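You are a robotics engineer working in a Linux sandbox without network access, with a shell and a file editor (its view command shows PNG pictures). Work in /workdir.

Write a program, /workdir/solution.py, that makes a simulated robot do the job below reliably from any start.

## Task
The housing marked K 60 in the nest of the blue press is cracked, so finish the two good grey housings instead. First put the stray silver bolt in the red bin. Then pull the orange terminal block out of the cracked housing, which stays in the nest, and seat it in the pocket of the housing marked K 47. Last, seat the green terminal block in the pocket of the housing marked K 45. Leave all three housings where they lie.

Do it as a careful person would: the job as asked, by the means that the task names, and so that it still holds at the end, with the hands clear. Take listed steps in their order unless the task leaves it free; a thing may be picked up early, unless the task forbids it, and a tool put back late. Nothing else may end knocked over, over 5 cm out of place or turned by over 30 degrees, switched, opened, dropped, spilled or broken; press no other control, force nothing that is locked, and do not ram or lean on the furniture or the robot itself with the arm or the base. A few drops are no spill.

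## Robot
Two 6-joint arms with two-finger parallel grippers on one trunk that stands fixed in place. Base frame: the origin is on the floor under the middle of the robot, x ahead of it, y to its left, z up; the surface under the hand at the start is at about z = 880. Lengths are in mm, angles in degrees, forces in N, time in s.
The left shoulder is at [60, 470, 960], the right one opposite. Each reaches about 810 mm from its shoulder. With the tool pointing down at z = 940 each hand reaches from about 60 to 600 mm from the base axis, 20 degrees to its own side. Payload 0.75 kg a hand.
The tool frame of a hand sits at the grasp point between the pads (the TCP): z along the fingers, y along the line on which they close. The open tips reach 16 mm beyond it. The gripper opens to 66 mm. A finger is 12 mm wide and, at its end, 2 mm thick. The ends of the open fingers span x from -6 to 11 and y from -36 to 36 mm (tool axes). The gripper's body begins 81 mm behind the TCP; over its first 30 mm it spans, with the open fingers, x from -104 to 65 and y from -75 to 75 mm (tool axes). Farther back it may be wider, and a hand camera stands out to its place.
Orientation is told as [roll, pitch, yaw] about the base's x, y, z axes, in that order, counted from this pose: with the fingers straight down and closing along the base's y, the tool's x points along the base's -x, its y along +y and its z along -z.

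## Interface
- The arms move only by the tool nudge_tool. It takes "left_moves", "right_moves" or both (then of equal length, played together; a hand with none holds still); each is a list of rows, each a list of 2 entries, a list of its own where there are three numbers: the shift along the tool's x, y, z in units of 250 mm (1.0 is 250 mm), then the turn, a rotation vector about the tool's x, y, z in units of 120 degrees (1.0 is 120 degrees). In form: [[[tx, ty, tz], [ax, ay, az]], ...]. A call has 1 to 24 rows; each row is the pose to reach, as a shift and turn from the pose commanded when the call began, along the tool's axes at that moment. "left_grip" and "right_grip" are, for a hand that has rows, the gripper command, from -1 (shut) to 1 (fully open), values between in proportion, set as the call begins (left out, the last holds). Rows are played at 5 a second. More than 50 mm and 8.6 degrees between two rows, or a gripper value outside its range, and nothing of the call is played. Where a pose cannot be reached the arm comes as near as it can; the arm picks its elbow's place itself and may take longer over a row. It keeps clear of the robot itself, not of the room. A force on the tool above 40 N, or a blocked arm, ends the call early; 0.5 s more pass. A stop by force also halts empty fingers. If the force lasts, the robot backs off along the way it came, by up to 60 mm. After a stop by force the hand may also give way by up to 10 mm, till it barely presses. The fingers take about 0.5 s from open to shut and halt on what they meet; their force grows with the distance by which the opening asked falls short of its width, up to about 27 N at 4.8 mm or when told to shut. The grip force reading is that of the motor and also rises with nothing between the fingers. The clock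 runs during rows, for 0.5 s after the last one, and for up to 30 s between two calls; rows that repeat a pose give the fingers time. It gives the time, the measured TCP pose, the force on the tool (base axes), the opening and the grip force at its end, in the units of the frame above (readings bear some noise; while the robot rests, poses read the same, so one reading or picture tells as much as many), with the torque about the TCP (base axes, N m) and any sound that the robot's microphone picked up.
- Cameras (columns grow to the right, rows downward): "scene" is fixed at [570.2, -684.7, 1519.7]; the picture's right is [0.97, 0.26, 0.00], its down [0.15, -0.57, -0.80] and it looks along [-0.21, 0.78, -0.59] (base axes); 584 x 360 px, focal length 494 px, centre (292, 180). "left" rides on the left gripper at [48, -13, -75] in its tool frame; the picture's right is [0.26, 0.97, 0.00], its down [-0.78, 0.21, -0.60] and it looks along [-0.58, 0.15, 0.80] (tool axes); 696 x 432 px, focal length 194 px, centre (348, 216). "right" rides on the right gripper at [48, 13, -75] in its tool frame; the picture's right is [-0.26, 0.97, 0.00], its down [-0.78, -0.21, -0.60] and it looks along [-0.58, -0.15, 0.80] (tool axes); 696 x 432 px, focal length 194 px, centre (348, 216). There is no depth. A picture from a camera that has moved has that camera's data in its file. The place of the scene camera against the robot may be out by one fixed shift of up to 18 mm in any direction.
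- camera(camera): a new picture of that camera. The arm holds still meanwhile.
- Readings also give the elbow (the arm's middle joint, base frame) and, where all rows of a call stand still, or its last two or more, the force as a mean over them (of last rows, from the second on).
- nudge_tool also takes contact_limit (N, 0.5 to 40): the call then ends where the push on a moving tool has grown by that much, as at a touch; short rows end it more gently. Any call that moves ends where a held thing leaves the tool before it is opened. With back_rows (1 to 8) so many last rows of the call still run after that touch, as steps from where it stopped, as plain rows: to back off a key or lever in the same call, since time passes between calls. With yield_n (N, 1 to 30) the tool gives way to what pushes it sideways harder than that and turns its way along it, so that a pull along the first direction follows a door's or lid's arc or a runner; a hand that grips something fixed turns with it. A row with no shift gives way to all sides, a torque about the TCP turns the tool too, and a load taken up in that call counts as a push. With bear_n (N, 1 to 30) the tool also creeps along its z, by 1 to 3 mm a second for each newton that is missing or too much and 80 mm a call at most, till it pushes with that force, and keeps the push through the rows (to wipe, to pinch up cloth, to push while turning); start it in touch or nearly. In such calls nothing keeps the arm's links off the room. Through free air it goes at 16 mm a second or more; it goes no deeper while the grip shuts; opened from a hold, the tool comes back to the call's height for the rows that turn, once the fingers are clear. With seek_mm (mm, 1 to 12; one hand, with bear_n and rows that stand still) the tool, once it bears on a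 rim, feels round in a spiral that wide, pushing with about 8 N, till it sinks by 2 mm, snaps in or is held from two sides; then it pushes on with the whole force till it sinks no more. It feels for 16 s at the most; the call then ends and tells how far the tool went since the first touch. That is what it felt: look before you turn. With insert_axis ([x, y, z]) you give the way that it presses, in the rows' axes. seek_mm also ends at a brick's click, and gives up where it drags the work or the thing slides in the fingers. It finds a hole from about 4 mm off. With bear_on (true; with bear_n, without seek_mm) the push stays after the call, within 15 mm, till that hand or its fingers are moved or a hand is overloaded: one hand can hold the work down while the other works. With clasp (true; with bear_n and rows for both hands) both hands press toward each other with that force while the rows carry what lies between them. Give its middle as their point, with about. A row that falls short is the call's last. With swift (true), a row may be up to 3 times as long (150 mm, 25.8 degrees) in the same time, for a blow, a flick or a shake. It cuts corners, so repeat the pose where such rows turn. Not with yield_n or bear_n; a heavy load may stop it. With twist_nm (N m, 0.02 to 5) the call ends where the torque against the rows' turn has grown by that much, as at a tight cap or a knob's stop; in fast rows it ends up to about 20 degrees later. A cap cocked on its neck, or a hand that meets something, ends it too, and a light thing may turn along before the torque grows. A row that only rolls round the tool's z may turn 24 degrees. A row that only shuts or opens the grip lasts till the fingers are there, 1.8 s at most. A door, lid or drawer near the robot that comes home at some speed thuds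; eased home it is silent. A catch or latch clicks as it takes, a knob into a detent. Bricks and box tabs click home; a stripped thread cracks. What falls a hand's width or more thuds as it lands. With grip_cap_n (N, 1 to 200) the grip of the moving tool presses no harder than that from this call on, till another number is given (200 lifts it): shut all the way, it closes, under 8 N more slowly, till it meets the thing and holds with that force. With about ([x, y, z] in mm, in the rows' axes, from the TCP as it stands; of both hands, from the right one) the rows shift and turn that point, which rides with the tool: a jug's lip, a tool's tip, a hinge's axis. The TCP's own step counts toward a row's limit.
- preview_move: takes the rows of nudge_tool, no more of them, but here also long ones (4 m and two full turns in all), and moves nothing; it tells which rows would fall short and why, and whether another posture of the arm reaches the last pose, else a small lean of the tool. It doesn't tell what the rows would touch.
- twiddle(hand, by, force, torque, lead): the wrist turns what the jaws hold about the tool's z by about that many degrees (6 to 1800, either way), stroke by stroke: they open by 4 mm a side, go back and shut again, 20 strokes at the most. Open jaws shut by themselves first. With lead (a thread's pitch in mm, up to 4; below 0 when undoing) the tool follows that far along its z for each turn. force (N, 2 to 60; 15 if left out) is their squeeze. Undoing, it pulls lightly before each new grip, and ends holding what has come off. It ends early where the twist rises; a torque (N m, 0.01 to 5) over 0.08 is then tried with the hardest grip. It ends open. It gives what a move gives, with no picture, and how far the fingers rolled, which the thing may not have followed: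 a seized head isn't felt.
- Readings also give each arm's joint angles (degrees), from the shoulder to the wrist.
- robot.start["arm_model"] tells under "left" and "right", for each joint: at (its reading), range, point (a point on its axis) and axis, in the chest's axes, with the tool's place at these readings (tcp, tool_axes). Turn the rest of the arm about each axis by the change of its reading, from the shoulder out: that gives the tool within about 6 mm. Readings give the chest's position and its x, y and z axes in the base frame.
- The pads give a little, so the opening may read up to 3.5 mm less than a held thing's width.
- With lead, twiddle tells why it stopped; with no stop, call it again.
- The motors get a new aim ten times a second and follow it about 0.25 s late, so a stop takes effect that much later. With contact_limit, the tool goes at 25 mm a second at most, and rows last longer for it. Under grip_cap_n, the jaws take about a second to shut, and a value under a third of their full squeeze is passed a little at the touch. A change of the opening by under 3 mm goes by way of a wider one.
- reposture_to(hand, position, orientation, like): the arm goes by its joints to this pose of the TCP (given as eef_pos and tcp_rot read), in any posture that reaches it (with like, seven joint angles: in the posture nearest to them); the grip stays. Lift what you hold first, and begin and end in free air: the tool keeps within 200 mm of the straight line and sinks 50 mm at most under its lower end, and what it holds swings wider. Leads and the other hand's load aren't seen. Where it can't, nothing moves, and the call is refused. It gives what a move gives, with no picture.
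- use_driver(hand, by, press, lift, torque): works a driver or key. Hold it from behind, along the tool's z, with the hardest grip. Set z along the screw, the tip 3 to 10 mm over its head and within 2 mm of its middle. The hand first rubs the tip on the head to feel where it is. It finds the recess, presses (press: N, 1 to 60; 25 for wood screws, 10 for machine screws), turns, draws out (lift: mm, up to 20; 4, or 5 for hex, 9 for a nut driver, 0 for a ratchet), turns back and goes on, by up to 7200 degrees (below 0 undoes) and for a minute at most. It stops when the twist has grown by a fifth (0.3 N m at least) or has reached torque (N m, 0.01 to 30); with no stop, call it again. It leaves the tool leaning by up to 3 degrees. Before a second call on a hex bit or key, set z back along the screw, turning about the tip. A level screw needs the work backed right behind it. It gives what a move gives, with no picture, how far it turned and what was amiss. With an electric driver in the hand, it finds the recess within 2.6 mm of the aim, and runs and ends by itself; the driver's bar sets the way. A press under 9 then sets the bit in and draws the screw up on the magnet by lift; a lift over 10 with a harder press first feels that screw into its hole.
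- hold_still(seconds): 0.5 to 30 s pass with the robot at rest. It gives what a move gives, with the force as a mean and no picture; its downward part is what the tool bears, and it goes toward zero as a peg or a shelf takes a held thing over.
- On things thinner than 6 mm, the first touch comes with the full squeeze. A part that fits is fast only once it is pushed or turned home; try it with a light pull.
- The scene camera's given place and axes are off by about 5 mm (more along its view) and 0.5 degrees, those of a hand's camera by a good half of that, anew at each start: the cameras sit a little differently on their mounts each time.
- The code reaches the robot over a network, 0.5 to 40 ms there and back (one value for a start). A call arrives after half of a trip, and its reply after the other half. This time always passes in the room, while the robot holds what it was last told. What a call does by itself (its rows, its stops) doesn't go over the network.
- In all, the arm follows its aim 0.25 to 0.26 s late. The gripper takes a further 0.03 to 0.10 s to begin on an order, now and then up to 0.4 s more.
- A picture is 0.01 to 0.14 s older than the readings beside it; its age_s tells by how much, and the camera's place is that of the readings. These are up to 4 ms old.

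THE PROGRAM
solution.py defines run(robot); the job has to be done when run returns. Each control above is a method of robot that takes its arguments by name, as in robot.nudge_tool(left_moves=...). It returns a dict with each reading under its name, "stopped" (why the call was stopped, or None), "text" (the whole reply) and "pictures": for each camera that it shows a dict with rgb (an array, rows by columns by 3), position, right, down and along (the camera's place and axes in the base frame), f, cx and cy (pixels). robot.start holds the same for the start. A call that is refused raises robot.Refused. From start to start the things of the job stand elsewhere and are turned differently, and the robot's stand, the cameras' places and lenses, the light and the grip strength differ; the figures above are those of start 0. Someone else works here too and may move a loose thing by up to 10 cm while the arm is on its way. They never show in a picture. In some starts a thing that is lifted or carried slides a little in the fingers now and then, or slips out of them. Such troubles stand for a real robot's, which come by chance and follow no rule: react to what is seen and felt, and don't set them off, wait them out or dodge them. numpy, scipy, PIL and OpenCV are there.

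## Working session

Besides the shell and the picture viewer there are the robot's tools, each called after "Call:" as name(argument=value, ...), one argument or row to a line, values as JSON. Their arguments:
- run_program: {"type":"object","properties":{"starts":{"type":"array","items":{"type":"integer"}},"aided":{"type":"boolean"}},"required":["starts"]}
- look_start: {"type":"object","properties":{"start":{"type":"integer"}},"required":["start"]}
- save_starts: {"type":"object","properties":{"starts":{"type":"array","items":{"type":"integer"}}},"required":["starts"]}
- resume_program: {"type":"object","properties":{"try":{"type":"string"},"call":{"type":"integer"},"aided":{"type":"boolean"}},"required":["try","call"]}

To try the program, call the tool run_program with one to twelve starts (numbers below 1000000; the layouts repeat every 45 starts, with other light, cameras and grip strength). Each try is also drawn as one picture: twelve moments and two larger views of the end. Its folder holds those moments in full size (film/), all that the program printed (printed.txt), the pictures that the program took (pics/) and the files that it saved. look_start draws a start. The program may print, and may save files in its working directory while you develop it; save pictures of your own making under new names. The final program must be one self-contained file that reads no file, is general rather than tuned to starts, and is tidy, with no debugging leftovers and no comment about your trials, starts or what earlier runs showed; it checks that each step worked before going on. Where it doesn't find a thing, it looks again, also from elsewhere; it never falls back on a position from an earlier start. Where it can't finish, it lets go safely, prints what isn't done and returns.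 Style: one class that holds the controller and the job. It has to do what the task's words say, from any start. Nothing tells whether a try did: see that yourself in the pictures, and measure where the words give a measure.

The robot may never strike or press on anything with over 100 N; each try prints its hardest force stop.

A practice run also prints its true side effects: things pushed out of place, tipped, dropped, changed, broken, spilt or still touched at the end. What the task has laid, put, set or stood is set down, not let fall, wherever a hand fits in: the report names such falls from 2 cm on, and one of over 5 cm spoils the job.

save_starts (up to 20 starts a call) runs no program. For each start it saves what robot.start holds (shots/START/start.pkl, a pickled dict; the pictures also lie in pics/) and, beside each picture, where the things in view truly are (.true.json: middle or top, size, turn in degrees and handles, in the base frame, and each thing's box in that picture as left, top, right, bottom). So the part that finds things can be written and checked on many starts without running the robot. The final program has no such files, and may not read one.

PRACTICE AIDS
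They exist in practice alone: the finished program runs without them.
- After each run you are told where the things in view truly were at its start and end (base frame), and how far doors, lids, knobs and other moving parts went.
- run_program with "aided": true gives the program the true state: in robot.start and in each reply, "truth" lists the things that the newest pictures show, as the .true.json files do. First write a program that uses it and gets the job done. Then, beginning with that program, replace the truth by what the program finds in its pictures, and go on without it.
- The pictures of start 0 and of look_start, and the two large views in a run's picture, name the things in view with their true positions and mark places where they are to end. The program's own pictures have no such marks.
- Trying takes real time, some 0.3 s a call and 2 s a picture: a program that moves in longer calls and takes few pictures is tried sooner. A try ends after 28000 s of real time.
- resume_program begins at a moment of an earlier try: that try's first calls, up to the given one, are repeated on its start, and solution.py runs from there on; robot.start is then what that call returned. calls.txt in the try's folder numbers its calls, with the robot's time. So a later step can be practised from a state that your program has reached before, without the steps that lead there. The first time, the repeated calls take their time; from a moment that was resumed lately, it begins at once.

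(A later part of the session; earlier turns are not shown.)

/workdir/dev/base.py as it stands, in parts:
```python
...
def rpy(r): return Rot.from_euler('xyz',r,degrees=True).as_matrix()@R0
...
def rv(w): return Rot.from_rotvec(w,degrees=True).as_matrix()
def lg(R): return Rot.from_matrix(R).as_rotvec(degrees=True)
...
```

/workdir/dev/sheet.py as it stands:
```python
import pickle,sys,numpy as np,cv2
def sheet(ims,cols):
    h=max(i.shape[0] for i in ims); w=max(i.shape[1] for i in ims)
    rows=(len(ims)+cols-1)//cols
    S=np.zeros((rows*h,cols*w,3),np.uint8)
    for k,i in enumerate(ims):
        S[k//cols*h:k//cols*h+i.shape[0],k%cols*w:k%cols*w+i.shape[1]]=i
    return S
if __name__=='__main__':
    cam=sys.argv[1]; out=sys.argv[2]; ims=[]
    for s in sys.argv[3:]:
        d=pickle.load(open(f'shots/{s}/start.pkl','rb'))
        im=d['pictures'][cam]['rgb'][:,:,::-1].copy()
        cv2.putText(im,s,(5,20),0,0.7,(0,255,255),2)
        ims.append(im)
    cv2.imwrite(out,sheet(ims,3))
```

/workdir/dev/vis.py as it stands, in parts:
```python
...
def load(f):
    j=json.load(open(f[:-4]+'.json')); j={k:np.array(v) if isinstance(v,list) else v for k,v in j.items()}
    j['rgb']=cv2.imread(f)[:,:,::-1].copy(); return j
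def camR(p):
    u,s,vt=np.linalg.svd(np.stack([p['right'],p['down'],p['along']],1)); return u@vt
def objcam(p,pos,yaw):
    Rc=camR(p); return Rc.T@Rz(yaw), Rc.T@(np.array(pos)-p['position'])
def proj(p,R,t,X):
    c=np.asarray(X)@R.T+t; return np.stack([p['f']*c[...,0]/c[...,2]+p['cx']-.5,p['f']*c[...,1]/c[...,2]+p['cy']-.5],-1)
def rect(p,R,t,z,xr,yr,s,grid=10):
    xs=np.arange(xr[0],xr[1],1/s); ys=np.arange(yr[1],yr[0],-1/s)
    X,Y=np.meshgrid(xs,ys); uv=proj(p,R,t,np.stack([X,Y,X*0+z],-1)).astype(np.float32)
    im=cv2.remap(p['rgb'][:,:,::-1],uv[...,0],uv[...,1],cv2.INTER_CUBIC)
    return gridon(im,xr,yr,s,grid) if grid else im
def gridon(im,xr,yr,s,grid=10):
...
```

View /workdir/view/a.png

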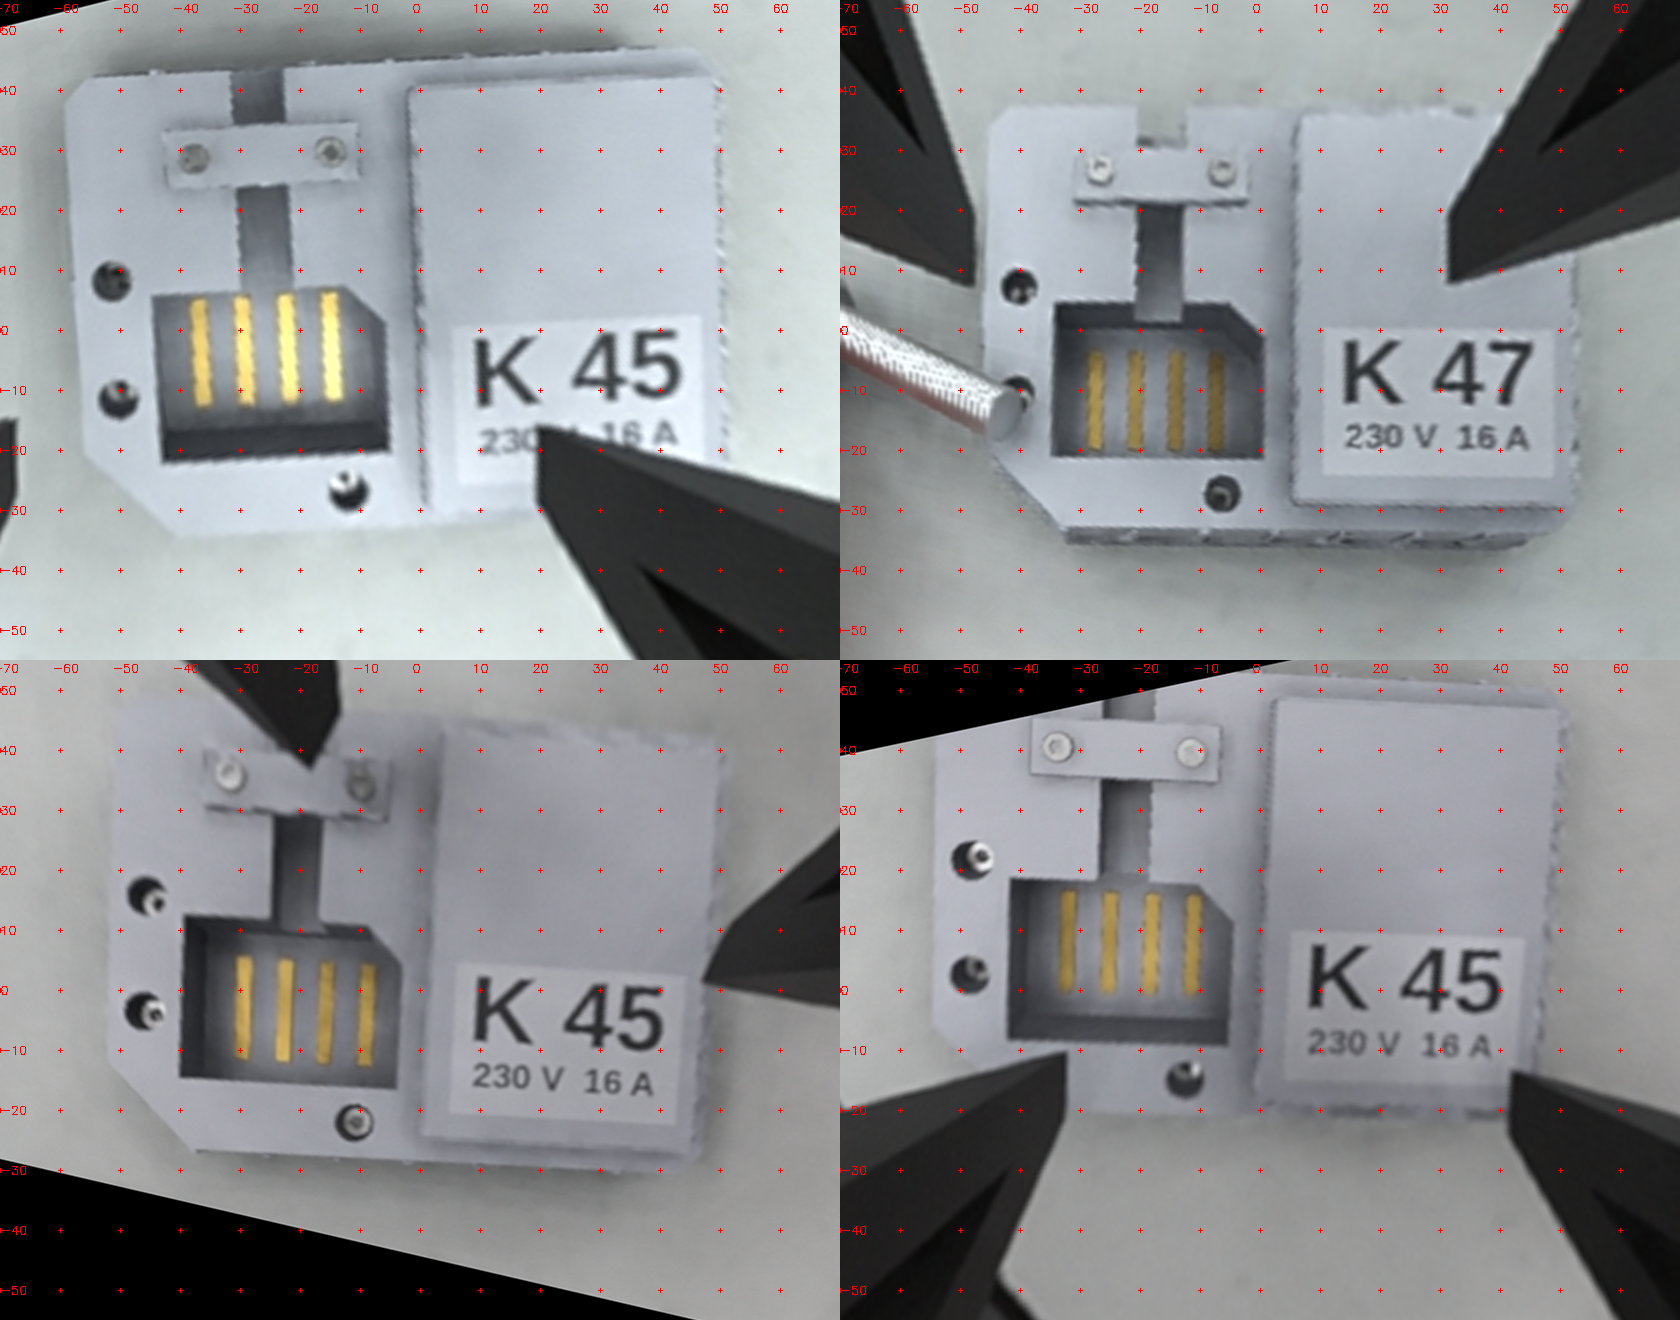

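```bash
cd /workdir/dev; python3 - <<'E'
from vis import *
ims=[]
for f in ['005_start26/pics/%s_left'%k for k in('077','094','122','160','175','181','192')]+['003_start3/pics/041_left']:
    p=load('../runs/'+f+'.png'); a=p['rgb'].astype(float)
    m=(a[...,1]>1.3*a[...,0]+5)&(a[...,1]>1.2*a[...,2]+5)
    n,l,st,ce=cv2.connectedComponentsWithStats(m.astype(np.uint8)); k=1+st[1:,4].argmax(); x,y,w,h=st[k,:4]; s=max(w,h)+16
    M=np.array([[400/s,0,-(x+w/2-s/2)*400/s],[0,400/s,-(y+h/2-s/2)*400/s]])
    im=cv2.warpAffine(p['rgb'][:,:,::-1],M,(400,400),flags=cv2.INTER_CUBIC); ims.append((255*(im/255.)**0.65).astype(np.uint8))
cv2.imwrite('../view/a.png',sheet(ims,4))
E
```

```text
(no output)
```

View /workdir/view/a.png

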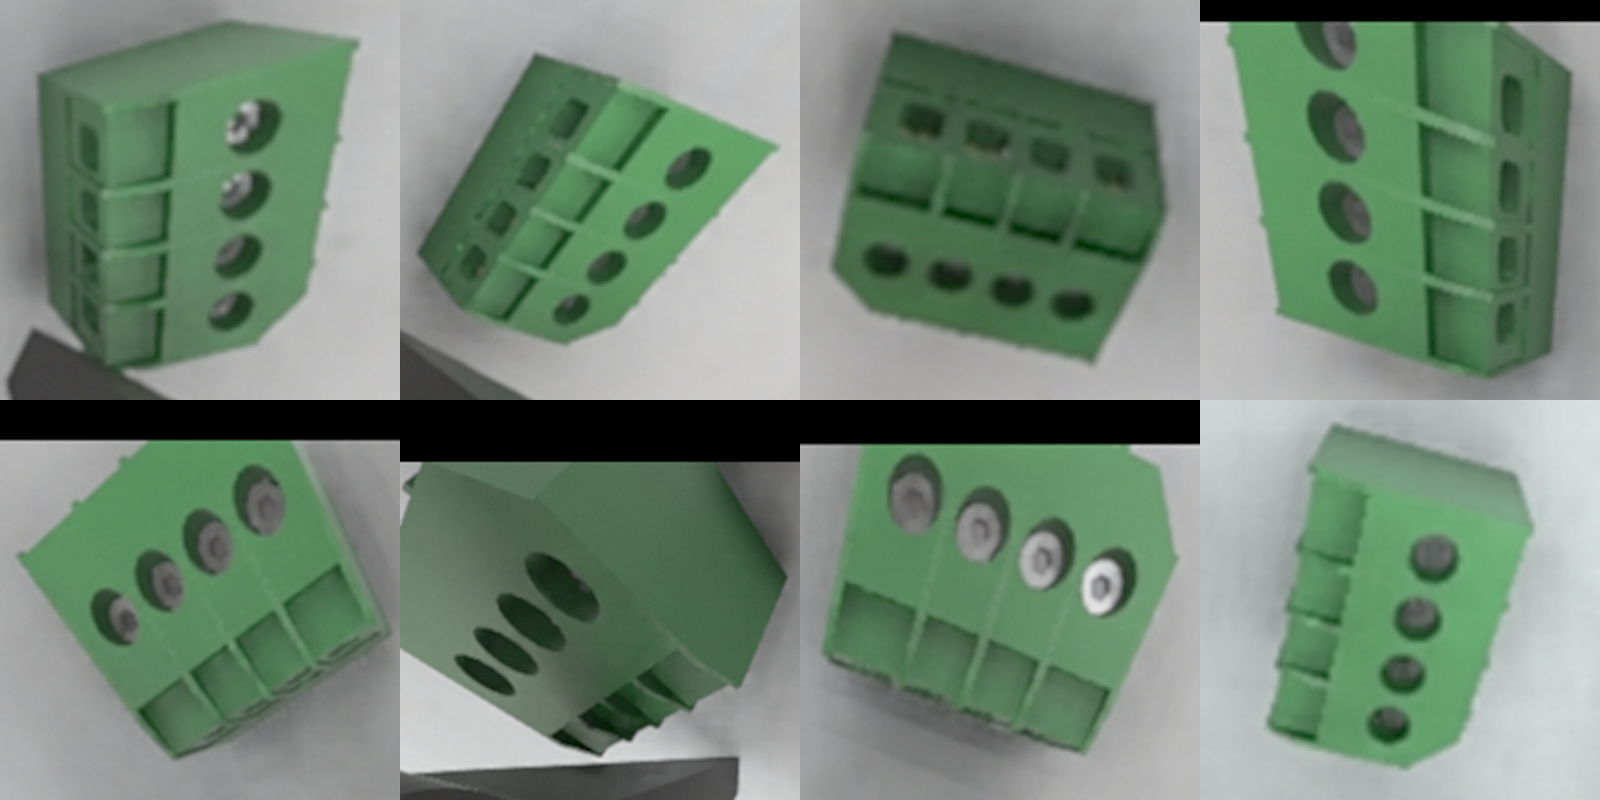

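```bash
cd /workdir/dev; cat > ba.py <<'E'
from vis import *
from scipy.optimize import least_squares
def seg(a,b,n,kind,face=(0,0,1),tag=0):
    a=np.array(a,float);b=np.array(b,float); s=(np.arange(n)+1)/(n+1)
    return [(a+(b-a)*k,(b-a)/np.linalg.norm(b-a),kind,face,face,tag) for k in s]
def poly(pts,z,ns,kind,tag=0):
    o=[]
    for i,n in enumerate(ns):
        if n: o+=seg([*pts[i],z],[*pts[(i+1)%len(pts)],z],n,kind,tag=tag)
    return o
def circ(x,y,z,r,n,kind):
    return [(np.array([x+r*np.cos(a),y+r*np.sin(a),z]),np.array([-np.sin(a),np.cos(a),0]),kind,(0,0,1),(0,0,1),0) for a in np.arange(n)*2*np.pi/n]
def pack(o): return [np.array([s[i] for s in o]) for i in range(6)]
DARK,ANY,GOLD,COL=0,1,2,3
HP=dict(px=19.5,py=14.5,pc=6.5,ch=4.5,hr=3.2,h1x=-26.5,h1y=17.5,h2x=-26.5,h2y=-3,h3x=12,h3y=-21,sz=-16,sp=8.4,sw=1.5,s0=-10,s1=10,
        x0=-33,x1=77,y0=-28,y1=52,oc=15,cz=3,lx0=30,lx1=72,ly0=-19,ly1=7,kx0=33.6,kx1=36,cx0=24,tz=2,ty0=32,ty1=42,tx=16)
def housing(q):
    g=type('g',(),q); o=[]
    o+=poly([(-g.ch,g.py),(-g.px,g.py),(-g.px,-g.py),(g.px,-g.py),(g.px,g.py-g.pc),(g.px-g.pc,g.py),(g.ch,g.py)],0,[7,14,19,11,4,3],DARK)
    o+=poly([(g.ch,g.py),(g.ch,31),(g.ch,44),(g.ch,52),(-g.ch,52),(-g.ch,44),(-g.ch,31),(-g.ch,g.py)],0,[7,0,3,0,3,0,7],DARK)
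    for x,y in((g.h1x,g.h1y),(g.h2x,g.h2y),(g.h3x,g.h3y)): o+=circ(x,y,0,g.hr,10,DARK)
    for k in(-1.5,-.5,.5,1.5):
        x=k*g.sp; o+=poly([(x-g.sw,g.s0),(x+g.sw,g.s0),(x+g.sw,g.s1),(x-g.sw,g.s1)],g.sz,[1,5,1,5],GOLD,1)
    o+=poly([(g.x0,g.y1-4),(g.x0,g.y0+g.oc),(g.x0+g.oc,g.y0),(g.x1-4,g.y0),(g.x1,g.y0+4),(g.x1,g.y1-4),(g.x1-4,g.y1),(6,g.y1),(-6,g.y1),(g.x0+4,g.y1)],0,[20,7,28,0,22,0,20,0,7],ANY)
    o+=poly([(g.lx0,g.ly0),(g.lx0,g.ly1),(g.lx1,g.ly1),(g.lx1,g.ly0)],g.cz,[10,16,10,16],DARK)
    o+=poly([(g.kx0,4),(g.kx0,-6)],g.cz,[5],DARK)
    o+=poly([(g.ch,g.ty0),(-g.ch,g.ty0),(-g.ch,g.ty1),(g.ch,g.ty1)],g.tz,[3,0,3],DARK)
    return pack(o)
def hvis(M,eye):
    P=M[0]; x=P+(eye-P)*(-P[:,2]/(eye[2]-P[:,2]))[:,None]
    return (M[5]==0)|((abs(x[:,0])<18)&(abs(x[:,1])<13)&(x[:,0]+x[:,1]<25.5)), np.ones(len(P))
BP=dict(x=18.5,y0=-13.5,y1=13,c=6,h=26,hr=2.8,hy=3.5,hp=8.2,hx=0,st=-4.5,sd=3)
def block(q):
    g=type('g',(),q); o=[]
    V=np.array([(-g.x,g.y0),(g.x,g.y0),(g.x,g.y1-g.c),(g.x-g.c,g.y1),(-g.x,g.y1)])
    N=[(0,-1,0),(1,0,0),(.7071,.7071,0),(0,1,0),(-1,0,0)]
    for i,n in enumerate([14,8,3,12,10]):
        a,b=V[i],V[(i+1)%5]; z=g.h-(g.sd if i==0 else 0)
        o+=[(s[0],s[1],COL,(0,0,1),N[i],2) for s in seg([*a,z],[*b,z],n,COL)]
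        o+=[(s[0],s[1],COL,N[i],(0,0,-1),2) for s in seg([*a,0],[*b,0],n,COL)]
        o+=[(s[0],s[1],COL,N[i-1],N[i],2) for s in seg([*a,0],[*a,g.h],8,COL)]
    for k in(-1.5,-.5,.5,1.5):
        o+=circ(k*g.hp+g.hx,g.hy,g.h,g.hr,10,DARK)
        o+=poly([(k*g.hp+3,g.st),(k*g.hp-3,g.st)],g.h,[3],DARK)
    return pack(o)
def bvis(M,eye):
    a=((eye-M[0])*M[3]).sum(1)>0; b=((eye-M[0])*M[4]).sum(1)>0
    return np.where(M[5]==2,a!=b,a), np.where(a,1,-1)
def fingers(p):
    m=(cv2.blur(p['rgb'],(3,3)).max(2)<75).astype(np.uint8)&(np.ptp(p['rgb'],axis=2)<22)
    m=cv2.morphologyEx(m,cv2.MORPH_OPEN,np.ones((3,3)))
    n,l,st,_=cv2.connectedComponentsWithStats(m); big=st[:,4]>3000; big[0]=0
    return cv2.dilate(big[l].astype(np.uint8),np.ones((9,9)))>0
def measure(p,R,t,M,vis,rng):
    ok,sg=vis(M,-R.T@t); uv=proj(p,R,t,M[0]); d=proj(p,R,t,M[0]+M[1]*sg[:,None]*.1)-uv; d/=np.linalg.norm(d,axis=1)[:,None]
    n=np.stack([-d[:,1],d[:,0]],1)   # toward the right = lighter side
    H,W=p['rgb'].shape[:2]; ok&=(uv[:,0]>4)&(uv[:,0]<W-5)&(uv[:,1]>4)&(uv[:,1]<H-5)
    if 'hid' not in p: p['hid']=fingers(p); p['im']=p['rgb'].astype(np.float32)
    ok[ok]&=~p['hid'][uv[ok,1].astype(int),uv[ok,0].astype(int)]
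    s=np.arange(-rng-1,rng+1.01,.25); pr=0
    for k in(-1,0,1):
        g=(uv[:,None]+n[:,None]*s[None,:,None]+d[:,None]*k).astype(np.float32)
        pr=pr+cv2.remap(p['im'],g[...,0],g[...,1],cv2.INTER_CUBIC)/3
    G=(pr[:,6:]-pr[:,:-6]); s=s[3:-3]; K=M[2][:,None]
    mag=np.linalg.norm(G,axis=2)/1.73; gr=-(G[...,1]-(G[...,0]+G[...,2])/2)
    sc=np.select([K==DARK,K==ANY,K==GOLD,K==COL],[G.mean(2),mag,-(G[...,0]-G[...,2]*.5),np.where(rng>2.5,gr,mag*(gr>0))])
    j=(sc*np.exp(-.5*(s/rng)**2))[:,1:-1].argmax(1)+1; i=np.arange(len(j)); a,b,c=sc[i,j-1],sc[i,j],sc[i,j+1]
    ok&=(b>4)&(b>=a)&(b>=c); off=s[j]+.25*np.clip((a-c)/(2*(a-2*b+c)-1e-9),-1,1)
    return np.where(ok)[0],(uv+n*off[:,None])[ok],n[ok],np.clip(b/25,0,1)[ok]**.5
def resid(p,R,t,M,m,bias=None):
    i,uv,n,w=m; r=((proj(p,R,t,M[0][i])-uv)*n).sum(1)
    if bias is not None: r=r+bias[M[2][i]]
    return r*w
def fit(p,R,t,M,vis,rngs):
    for rng in rngs:
        m=measure(p,R,t,M,vis,rng)
        x=least_squares(lambda x:np.r_[resid(p,rv(x[:3])@R,t+x[3:],M,m),x[:3]*rng*.15],np.zeros(6),loss='cauchy',f_scale=rng*.2).x
        R=rv(x[:3])@R; t=t+x[3:]
    r=resid(p,R,t,M,m); return R,t,(abs(r)<.5).sum(),len(r)
def bundle(V,mk,vis,P,fixed,its=3,freef=False):
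    P=dict(P); keys=[k for k in P if k not in fixed]
    for it in range(its):
        M=mk(P); ms=[measure(p,R,t,M,vis,3 if it==0 else 1.5) for p,R,t in V]; nk=len(keys); cache={}
        def f(x):
            key=x[:nk].tobytes()
            if key not in cache: cache[key]=mk({**P,**{k:P[k]+v for k,v in zip(keys,x)}})
            M=cache[key]; o=[x[:nk]*.1,x[nk:nk+5]*.1]
            for j,(p,R,t) in enumerate(V):
                y=x[nk+5+6*j:nk+11+6*j]; o.append(resid({**p,'f':p['f']+x[nk+4]*freef},rv(y[:3])@R,t+y[3:],M,ms[j],x[nk:nk+4]))
            return np.concatenate(o)
        r=least_squares(f,np.zeros(nk+5+6*len(V)),loss='cauchy',f_scale=.6 if it==0 else .25,max_nfev=25); x=r.x
        P.update({k:P[k]+v for k,v in zip(keys,x)})
        V=[(p,rv(x[nk+5+6*j:nk+8+6*j])@R,t+x[nk+8+6*j:nk+11+6*j]) for j,(p,R,t) in enumerate(V)]
        print('med',np.median(abs(r.fun)),'bias,f',x[nk:nk+5])
    print({k:round(float(v),2) for k,v in P.items()}); return P,V
def draw(p,R,t,M,vis,size=450):
    ok,_=vis(M,-R.T@t); uv=proj(p,R,t,M[0][ok]); c=(uv.max(0)+uv.min(0))/2; s=np.ptp(uv,axis=0).max()+16; k=size/s
    A=np.array([[k,0,size/2-c[0]*k],[0,k,size/2-c[1]*k]]); im=cv2.warpAffine(p['rgb'][:,:,::-1],A,(size,size),flags=cv2.INTER_CUBIC)
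    for u in uv: cv2.circle(im,tuple(np.round((u*k+A[:,2])*16).astype(int)),16,(0,0,255),-1,cv2.LINE_AA,4)
    return im
E
cat > ba_h.py <<'E'
from ba import *
F=[('003_start3/pics/%s_left'%k,(378,200),131) for k in('025','030','032')]+[('003_start3/pics/%s_right'%k,(418,-209),-90) for k in('007','009','018')]
F+=[('005_start26/pics/006_left',(302,110),-45)]+[('005_start26/pics/%s_left'%k,(293,110),-42) for k in '012 017 022 027 032 037 042 047 052 058 064'.split()]
M=housing(HP); V=[]
for f,pos,yaw in F:
    p=load('../runs/'+f+'.png'); R,t=objcam(p,[*pos,904],yaw); p['R0']=R;p['t0']=t
    g=rect(p,R,t,0,(-55,55),(-50,50),1,0).mean(2).astype(np.float32)
    T=np.ones((44,54),np.float32); T[8:36,8:46]=0; T[:8,23:31]=.3
    g=rect(p,R,t,0,(-55,55),(-50,50),1,0)[...,0].astype(np.float32)
    r=cv2.matchTemplate(g,T,cv2.TM_CCOEFF_NORMED); y,x=np.unravel_index(r.argmax(),r.shape)
    t=t+R@[x+27-55,50-y-22,0]
    best=max([fit(p,R,t*s,M,hvis,[8,6,4,3,2,2]) for s in(1,1.06,1.12)],key=lambda o:o[2]); print(f,best[2:]); V.append((p,*best[:2]))
P,V=bundle(V,housing,hvis,HP,['px'],4,True)
pickle.dump((P,V),open('ba_h.pkl','wb'))
cv2.imwrite('../view/a.png',sheet([draw(*v,housing(P),hvis) for v in V[1::2]][:8],4))
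E
time python3 ba_h.py
```

```text
003_start3/pics/025_left (np.int64(171), 213)
003_start3/pics/030_left (np.int64(134), 171)
003_start3/pics/032_left (np.int64(204), 234)
003_start3/pics/007_right (np.int64(189), 236)
003_start3/pics/009_right (np.int64(151), 215)
003_start3/pics/018_right (np.int64(140), 208)
005_start26/pics/006_left (np.int64(153), 179)
005_start26/pics/012_left (np.int64(133), 162)
005_start26/pics/017_left (np.int64(125), 161)
005_start26/pics/022_left (np.int64(95), 123)
005_start26/pics/027_left (np.int64(133), 180)
005_start26/pics/032_left (np.int64(66), 78)
005_start26/pics/037_left (np.int64(96), 111)
005_start26/pics/042_left (np.int64(152), 165)
005_start26/pics/047_left (np.int64(134), 157)
005_start26/pics/052_left (np.int64(157), 198)
005_start26/pics/058_left (np.int64(114), 131)
005_start26/pics/064_left (np.int64(141), 158)
med 0.13732005345147474 bias,f [-0.19 -0.1   0.06 -0.    0.05]
med 0.08918089293770332 bias,f [-0.2   0.09  0.01 -0.    0.26]
med 0.07582542318159391 bias,f [-0.23  0.11  0.06  0.    0.1 ]
med 0.07430933193255661 bias,f [-0.21  0.09 -0.02  0.   -0.01]
{'px': 19.5, 'py': 14.48, 'pc': 6.57, 'ch': 4.49, 'hr': 3.42, 'h1x': -25.78, 'h1y': 17.01, 'h2x': -25.82, 'h2y': -3.0, 'h3x': 12.02, 'h3y': -20.79, 'sz': -11.54, 'sp': 8.02, 'sw': 1.24, 's0': -9.8, 's1': 9.77, 'x0': -32.03, 'x1': 74.5, 'y0': -27.03, 'y1': 51.03, 'oc': 15.0, 'cz': 4.29, 'lx0': 29.11, 'lx1': 68.91, 'ly0': -17.9, 'ly1': 7.9, 'kx0': 32.63, 'kx1': 36.0, 'cx0': 24.0, 'tz': 2.09, 'ty0': 32.29, 'ty1': 41.67, 'tx': 16.0}
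real	0m18.885s
user	0m29.268s
sys	0m0.325s
```

View /workdir/view/a.png

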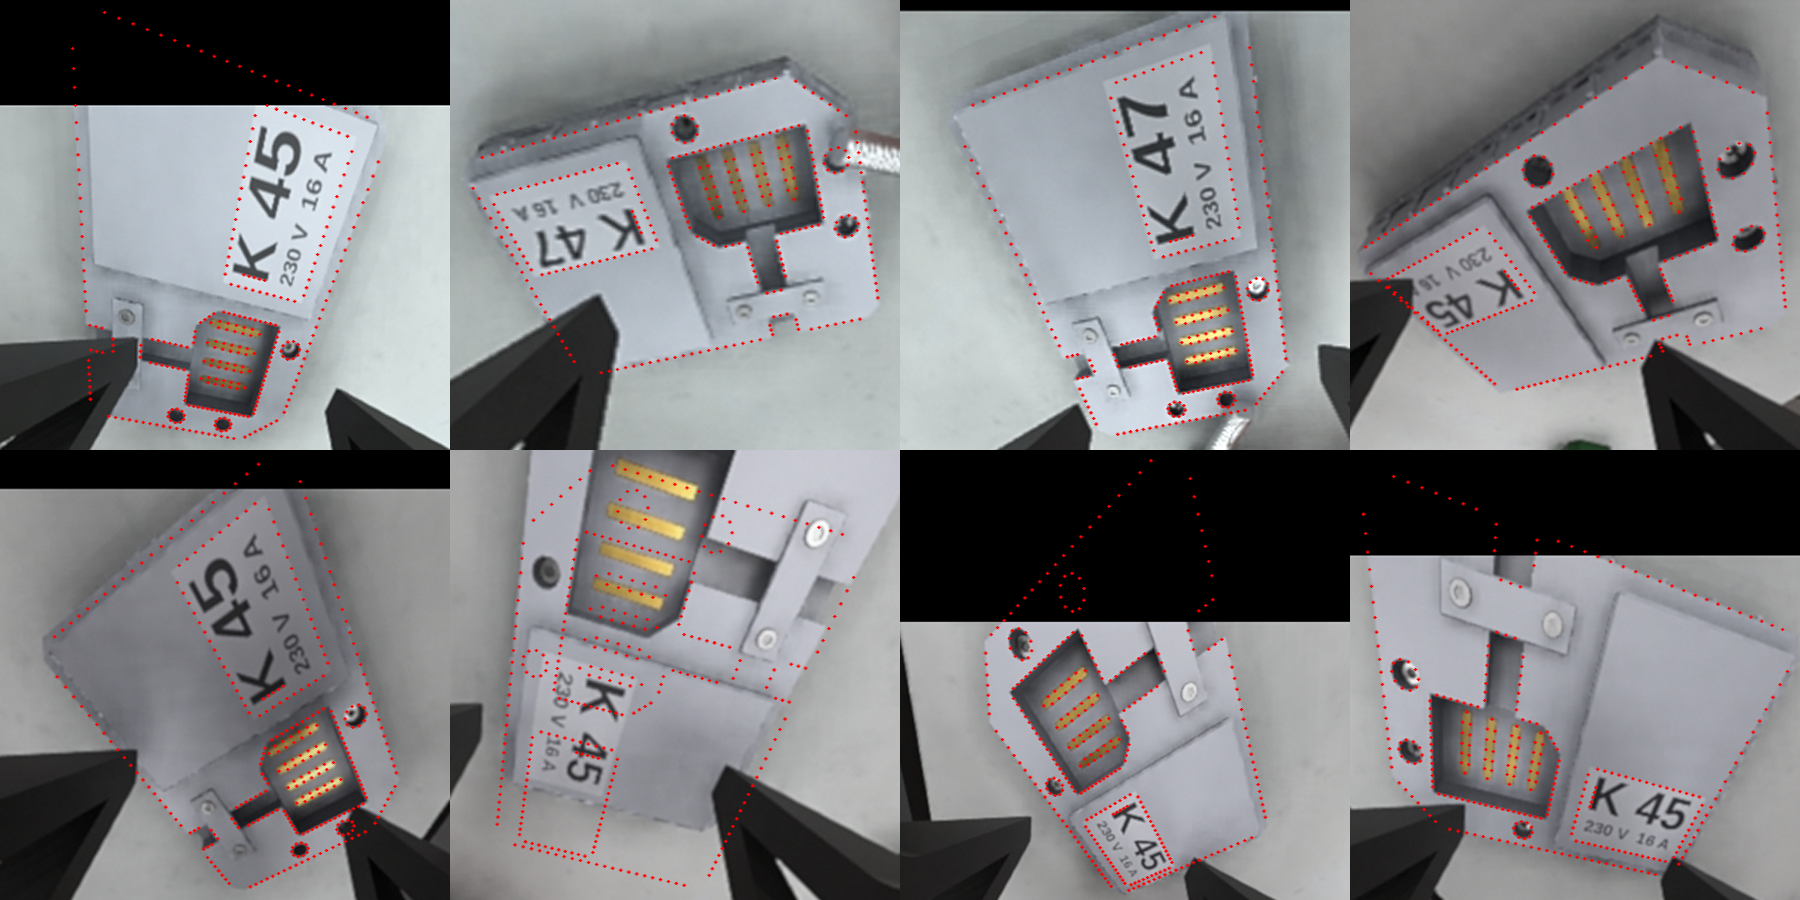

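```bash
cd /workdir/dev; cat > ba_h2.py <<'E'
from ba import *
P,V=pickle.load(open('ba_h.pkl','rb')); M=housing(P); W=[]
for p,R,t in V:
    r=fit(p,R,t,M,hvis,[3,2,2])
    if r[2]>120 and np.linalg.norm(lg(r[0].T@p['R0']))<9: W.append((p,*r[:2]))
P,V=bundle(W,housing,hvis,P,['px'],3)
pickle.dump((P,V),open('ba_h2.pkl','wb'))
for p,R,t in V:
    Rc=camR(p); Rw=Rc@p['R0']; Rt=Rw@R.T
    dcam=(Rc@p['t0'])-(Rt@t)
    print(p['position'],'true-read rot',lg(Rt@Rc.T),'cam',dcam)
ims=[]
for z in (0,2,4.3):
    A=np.array([rect(p,R,t,z,(-38,82),(-32,56),7,0) for p,R,t in V if p['position'][1]>0]).astype(float)
    A[A.max(3)<45]=np.nan
    ims.append(gridon(np.nan_to_num(np.nanmedian(A,0)).astype(np.uint8),(-38,82),(-32,56),7))
A=np.array([rect(p,R,t,4.3,(-38,82),(-32,56),7,0) for p,R,t in V if p['position'][1]<0]).astype(float)
ims.append(gridon(np.median(A,0).astype(np.uint8),(-38,82),(-32,56),7))
cv2.imwrite('../view/a.png',sheet(ims,2))
E
python3 ba_h2.py 2>&1 | grep -v Warn
cat > ba_b.py <<'E'
from ba import *
F=[('005_start26/pics/%s_left'%k,(461,99),-178) for k in('077','094','118','122','155','160','175','192','103','128')]+[('003_start3/pics/%s_left'%k,(566,210),-87) for k in('034','037','039','041')]
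M=block(BP); V=[]
for f,pos,yaw in F:
    p=load('../runs/'+f+'.png'); R,t=objcam(p,[*pos,880],yaw); a=p['rgb'].astype(float)
    m=((a[...,1]>1.3*a[...,0]+5)&(a[...,1]>1.2*a[...,2]+5)).astype(np.uint8); m=cv2.morphologyEx(m,cv2.MORPH_CLOSE,np.ones((21,21)))
    best=None
    for dx in range(-21,22,3):
      for dy in range(-21,22,3):
        for dz in (-12,-6,0):
            tt=t+R@[dx,dy,dz]; k=np.zeros_like(m); cv2.fillConvexPoly(k,cv2.convexHull(proj(p,R,tt,M[0]).astype(np.int32)),1)
            s=cv2.countNonZero(k^m)
            if best is None or s<best[0]: best=(s,tt)
    r=fit(p,R,best[1],M,bvis,[8,6,4,3,2,2]); print(f,r[2:],lg(camR(p)@R@r[0].T@camR(p).T)); V.append((p,*r[:2]))
P,V=bundle(V,block,bvis,BP,['x'],4)
pickle.dump((P,V),open('ba_b.pkl','wb'))
cv2.imwrite('../view/b.png',sheet([draw(*V[i],block(P),bvis,400) for i in(0,1,3,5,6,7,11,13)],4))
E
python3 ba_b.py
```

```text
med 0.09557577095756142 bias,f [-0.18  0.28  0.23  0.   -0.  ]
med 0.07927191873488582 bias,f [-0.18  0.16  0.07  0.   -0.  ]
med 0.08139845301105697 bias,f [-0.19  0.14  0.1  -0.   -0.  ]
{'px': 19.5, 'py': 14.49, 'pc': 6.57, 'ch': 4.47, 'hr': 3.4, 'h1x': -25.83, 'h1y': 17.02, 'h2x': -25.85, 'h2y': -3.0, 'h3x': 12.05, 'h3y': -20.81, 'sz': -11.41, 'sp': 8.02, 'sw': 1.18, 's0': -9.74, 's1': 9.77, 'x0': -32.05, 'x1': 73.71, 'y0': -27.02, 'y1': 51.08, 'oc': 15.01, 'cz': 4.31, 'lx0': 29.12, 'lx1': 69.05, 'ly0': -17.95, 'ly1': 7.93, 'kx0': 32.69, 'kx1': 36.0, 'cx0': 24.0, 'tz': 1.82, 'ty0': 32.35, 'ty1': 41.97, 'tx': 16.0}
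[ 330.8  189.9 1034.4] true-read rot [ 1.64 -1.77 -2.03] cam [0.8  2.81 1.51]
[ 339.4  227.3 1008. ] true-read rot [ 1.57 -1.15 -1.79] cam [4.19 0.58 0.98]
[ 350.2  159.6 1019.6] true-read rot [ 1.47 -1.81 -2.92] cam [-3.47  3.22 -1.09]
[ 371.2 -196.3 1046.7] true-read rot [ 0.74 -1.77  0.85] cam [-10.94   2.73   9.65]
[ 383.5 -207.5 1018.7] true-read rot [ 0.91 -1.65  0.92] cam [-11.17   2.88  10.14]
[ 406.1 -257.5 1023.9] true-read rot [ 1.11 -1.47  0.6 ] cam [-2.32 -4.77 11.53]
[ 300.    89.6 1005.6] true-read rot [-3.59  0.91  2.44] cam [-3.65 -2.68  8.31]
[251.9  87.2 983.2] true-read rot [-3.91  1.84  2.45] cam [-8.13 -1.81  7.95]
[ 316.3   75.1 1005.5] true-read rot [-3.84  0.91  3.04] cam [-4.34 -0.34 10.43]
[ 339.3   74.3 1004.9] true-read rot [-3.89  1.07  3.13] cam [-5.7   0.28 10.25]
[ 305.9   80.9 1006.3] true-read rot [-3.68  0.89  3.03] cam [-3.77 -0.8   9.29]
[264.5 145.2 982.7] true-read rot [-4.19  1.02  2.8 ] cam [-4.35 -3.61  8.24]
[ 313.2  128.3 1007. ] true-read rot [-4.22  0.82  2.55] cam [-5.35 -3.89  3.81]
[314.8 176.4 982.5] true-read rot [-3.76  0.39  3.74] cam [-2.17 -3.61  7.86]
[ 335.8  130.5 1007. ] true-read rot [-4.41  1.05  2.48] cam [-6.73 -3.86  3.26]
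[ 353.6  112.6 1007.5] true-read rot [-4.21  1.22  2.54] cam [-7.25 -3.09  5.51]
[ 356.3   91.8 1007.6] true-read rot [-4.08  1.4   2.55] cam [-6.09 -1.92  7.88]
005_start26/pics/077_left (np.int64(51), 66) [-1.75  0.49  5.72]
005_start26/pics/094_left (np.int64(85), 89) [-2.35 -0.18  2.97]
005_start26/pics/118_left (np.int64(88), 94) [ 0.2  -0.19  2.51]
005_start26/pics/122_left (np.int64(74), 84) [ 0.33 -0.59  2.93]
005_start26/pics/155_left (np.int64(17), 21) [-1.69 -0.02  2.4 ]
005_start26/pics/160_left (np.int64(45), 50) [-1.36 -1.03  2.83]
005_start26/pics/175_left (np.int64(44), 53) [1.77 2.94 2.22]
005_start26/pics/192_left (np.int64(37), 46) [-1.65  2.94  2.4 ]
005_start26/pics/103_left (np.int64(70), 73) [-3.23 -0.63  3.1 ]
005_start26/pics/128_left (np.int64(86), 92) [-0.85 -0.61  4.34]
003_start3/pics/034_left (np.int64(80), 94) [ 1.77 -1.28 -0.79]
003_start3/pics/037_left (np.int64(66), 74) [ 1.7  -0.76 -1.08]
003_start3/pics/039_left (np.int64(74), 85) [ 1.8  -0.53 -0.78]
003_start3/pics/041_left (np.int64(54), 72) [ 1.77  1.86 -0.82]
med 0.12478747445776633 bias,f [-0.47 -0.   -0.   -0.48 -0.  ]
med 0.08103241613441797 bias,f [-0.32  0.   -0.   -0.2   0.  ]
med 0.07557888294233261 bias,f [-0.27  0.    0.   -0.15  0.  ]
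med 0.07747906701653737 bias,f [-0.27 -0.    0.   -0.2  -0.  ]
{'x': 18.5, 'y0': -13.09, 'y1': 13.52, 'c': 6.27, 'h': 25.69, 'hr': 3.11, 'hy': 3.49, 'hp': 7.99, 'hx': 0.0, 'st': -5.43, 'sd': 5.84}
```

View /workdir/view/a.png

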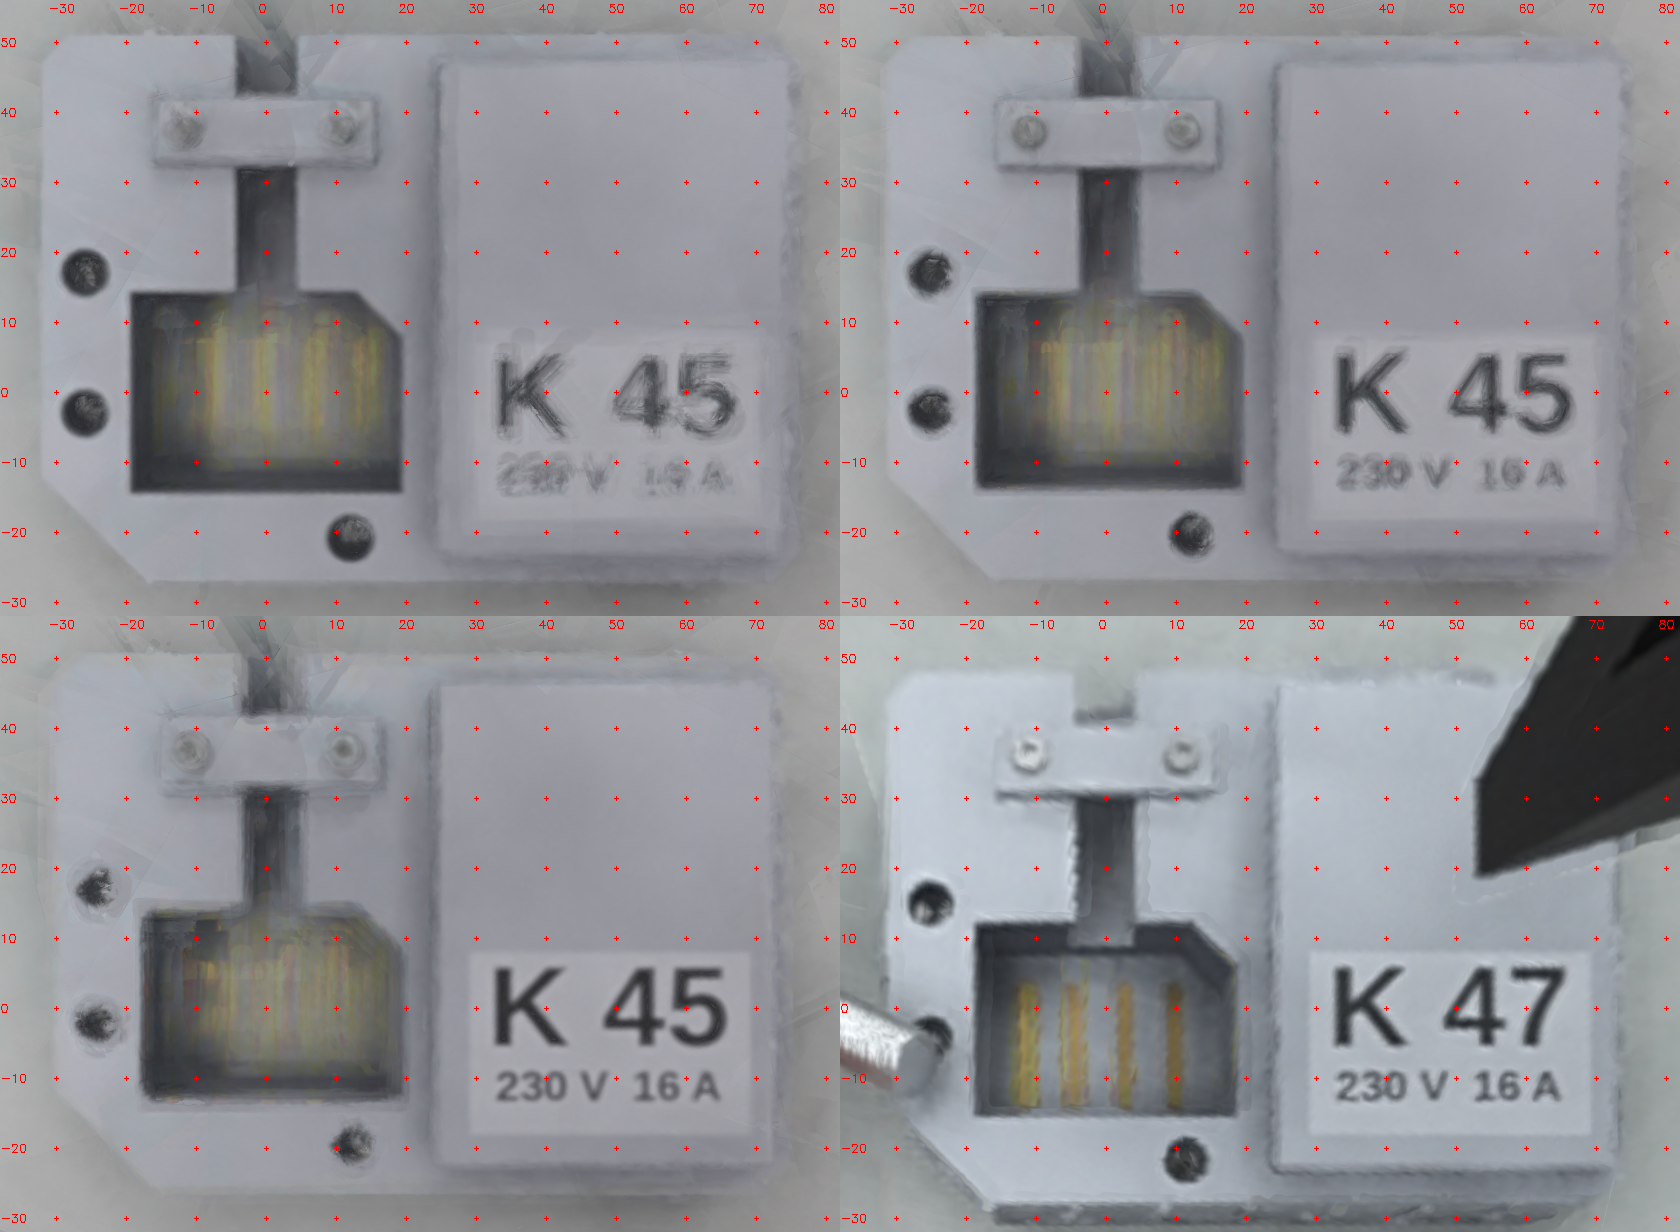

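View /workdir/view/b.png

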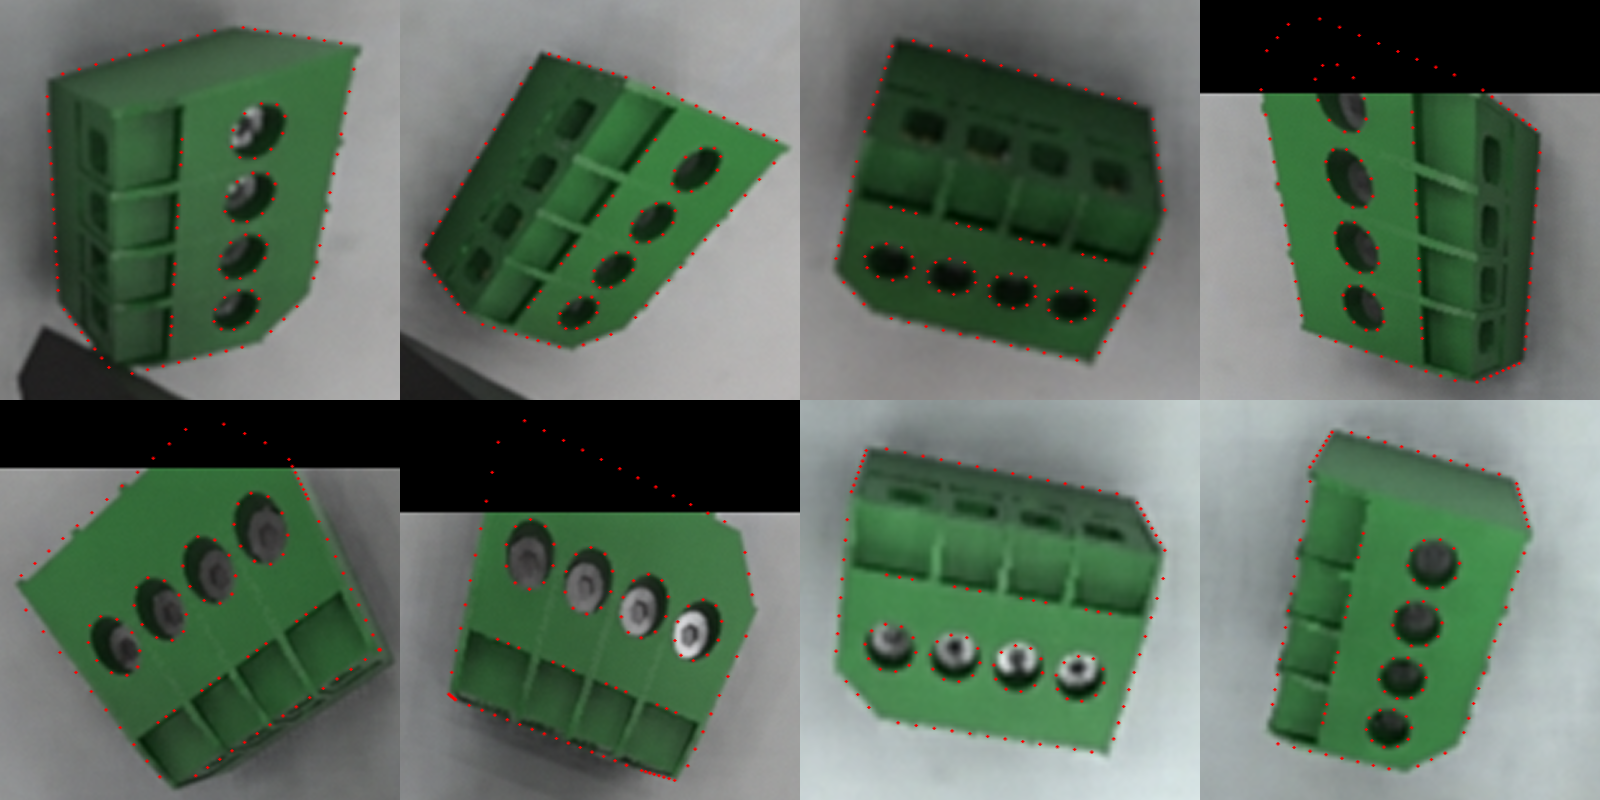

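```bash
cd /workdir/dev; cat > ba_b2.py <<'E'
from ba import *
P,V=pickle.load(open('ba_b.pkl','rb')); P.update(sd2=4.5,y1=13.2)
def block2(q):
    g=type('g',(),q); o=[]
    def e(a,b,n,f1,f2): o.extend((s[0],s[1],COL,f1,f2,2) for s in seg(a,b,n,COL))
    Vx=np.array([(-g.x,g.y0),(g.x,g.y0),(g.x,g.y1-g.c),(g.x-g.c,g.y1),(-g.x,g.y1)])
    N=[(0,-1,0),(1,0,0),(.7071,.7071,0),(0,1,0),(-1,0,0)]; U=(0,0,1); S=(0,-.5,.866)
    for i,n in enumerate([14,8,3,12,10]):
        a,b=Vx[i],Vx[(i+1)%5]
        e([*a,0],[*b,0],n,N[i],(0,0,-1)); e([*a,0],[*a,g.h-(g.sd2 if i<2 else 0)],8,N[i-1],N[i])
    e([*Vx[0],g.h-g.sd],[*Vx[1],g.h-g.sd],12,S,N[0])
    e([*Vx[1],g.h-g.sd2],[g.x,g.st,g.h],4,S,N[1]); e([g.x,g.st,g.h],[*Vx[2],g.h],6,U,N[1])
    e([*Vx[2],g.h],[*Vx[3],g.h],3,U,N[2]); e([*Vx[3],g.h],[*Vx[4],g.h],12,U,N[3])
    e([*Vx[4],g.h],[-g.x,g.st,g.h],8,U,N[4]); e([-g.x,g.st,g.h],[*Vx[0],g.h-g.sd2],4,S,N[4])
    for k in(-1.5,-.5,.5,1.5):
        o+=circ(k*g.hp+g.hx,g.hy,g.h,g.hr,10,DARK)
        o+=poly([(k*g.hp+3,g.st),(k*g.hp-3,g.st)],g.h,[3],DARK)
    return pack(o)
P,V=bundle(V,block2,bvis,P,['x'],5)
pickle.dump((P,V),open('ba_b2.pkl','wb'))
ims=[]
Rx=np.array([[1,0,0],[0,0,1],[0,-1,0]]).T
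for i in (0,1,3): p,R,t=V[i]; ims.append(rect(p,R@Rx,t,13,(-22,22),(-4,30),9,5))
Rs=np.array([[0,-1,0],[0,0,1],[-1,0,0]]).T
p,R,t=V[0]; ims.append(rect(p,R@Rs,t,18.5,(-22,22),(-4,30),9,5))
cv2.imwrite('../view/b.png',(255*(sheet(ims,4)/255.)**.6).astype(np.uint8))
E
python3 ba_b2.py
python3 - <<'E'
from vis import *
ims=[]
for s in (0,1,2,3):
    d=pickle.load(open(f'../shots/{s}/start.pkl','rb'))['pictures']['right']['rgb']
    ims.append(d)
g=np.stack([ims[1].mean(2),ims[2].mean(2),ims[3].mean(2)],-1).astype(np.uint8)
o=[g]+[load('../runs/004_start3/pics/%s_right.png'%k)['rgb'][:,:,::-1] for k in('000','065','062')]
cv2.imwrite('../view/a.png',(255*(sheet(o,2)/255.)**.6).astype(np.uint8))
for s in range(4):
  d=pickle.load(open(f'../shots/{s}/start.pkl','rb'))
  for h in('left','right'):
    R=rpy(d[h+'_tcp_rot']); p=d['pictures'][h]; print(h,R.T@(p['position']-d[h+'_eef_pos']),np.round(lg(R.T@camR(p)),2))
E
```

```text
med 0.11566859876296028 bias,f [-0.52  0.    0.   -0.77  0.  ]
med 0.08039817816134795 bias,f [-0.43 -0.    0.   -0.37  0.  ]
med 0.08853976589920981 bias,f [-0.19 -0.   -0.   -0.17  0.  ]
med 0.07372177665922558 bias,f [-0.21  0.   -0.   -0.18  0.  ]
med 0.07951767821374636 bias,f [-0.24  0.    0.   -0.2  -0.  ]
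{'x': 18.5, 'y0': -13.13, 'y1': 13.48, 'c': 6.32, 'h': 25.73, 'hr': 3.08, 'hy': 3.37, 'hp': 7.99, 'hx': 0.01, 'st': -5.55, 'sd': 4.84, 'sd2': 1.88}
left [ 47.84 -12.21 -74.17] [-31.1  -24.04  72.43]
right [ 47.79  12.84 -75.17] [-25.74 -33.48 100.8 ]
left [ 48.56 -12.88 -73.91] [-31.   -23.97  72.44]
right [ 48.73  13.36 -74.87] [-25.55 -33.4  100.75]
left [ 48.44 -13.37 -73.72] [-31.08 -24.09  72.43]
right [ 48.96  12.48 -74.92] [-25.66 -33.54 100.8 ]
left [ 48.39 -12.44 -74.08] [-31.13 -24.03  72.39]
right [ 47.8   12.73 -74.68] [-25.71 -33.48 100.78]
```

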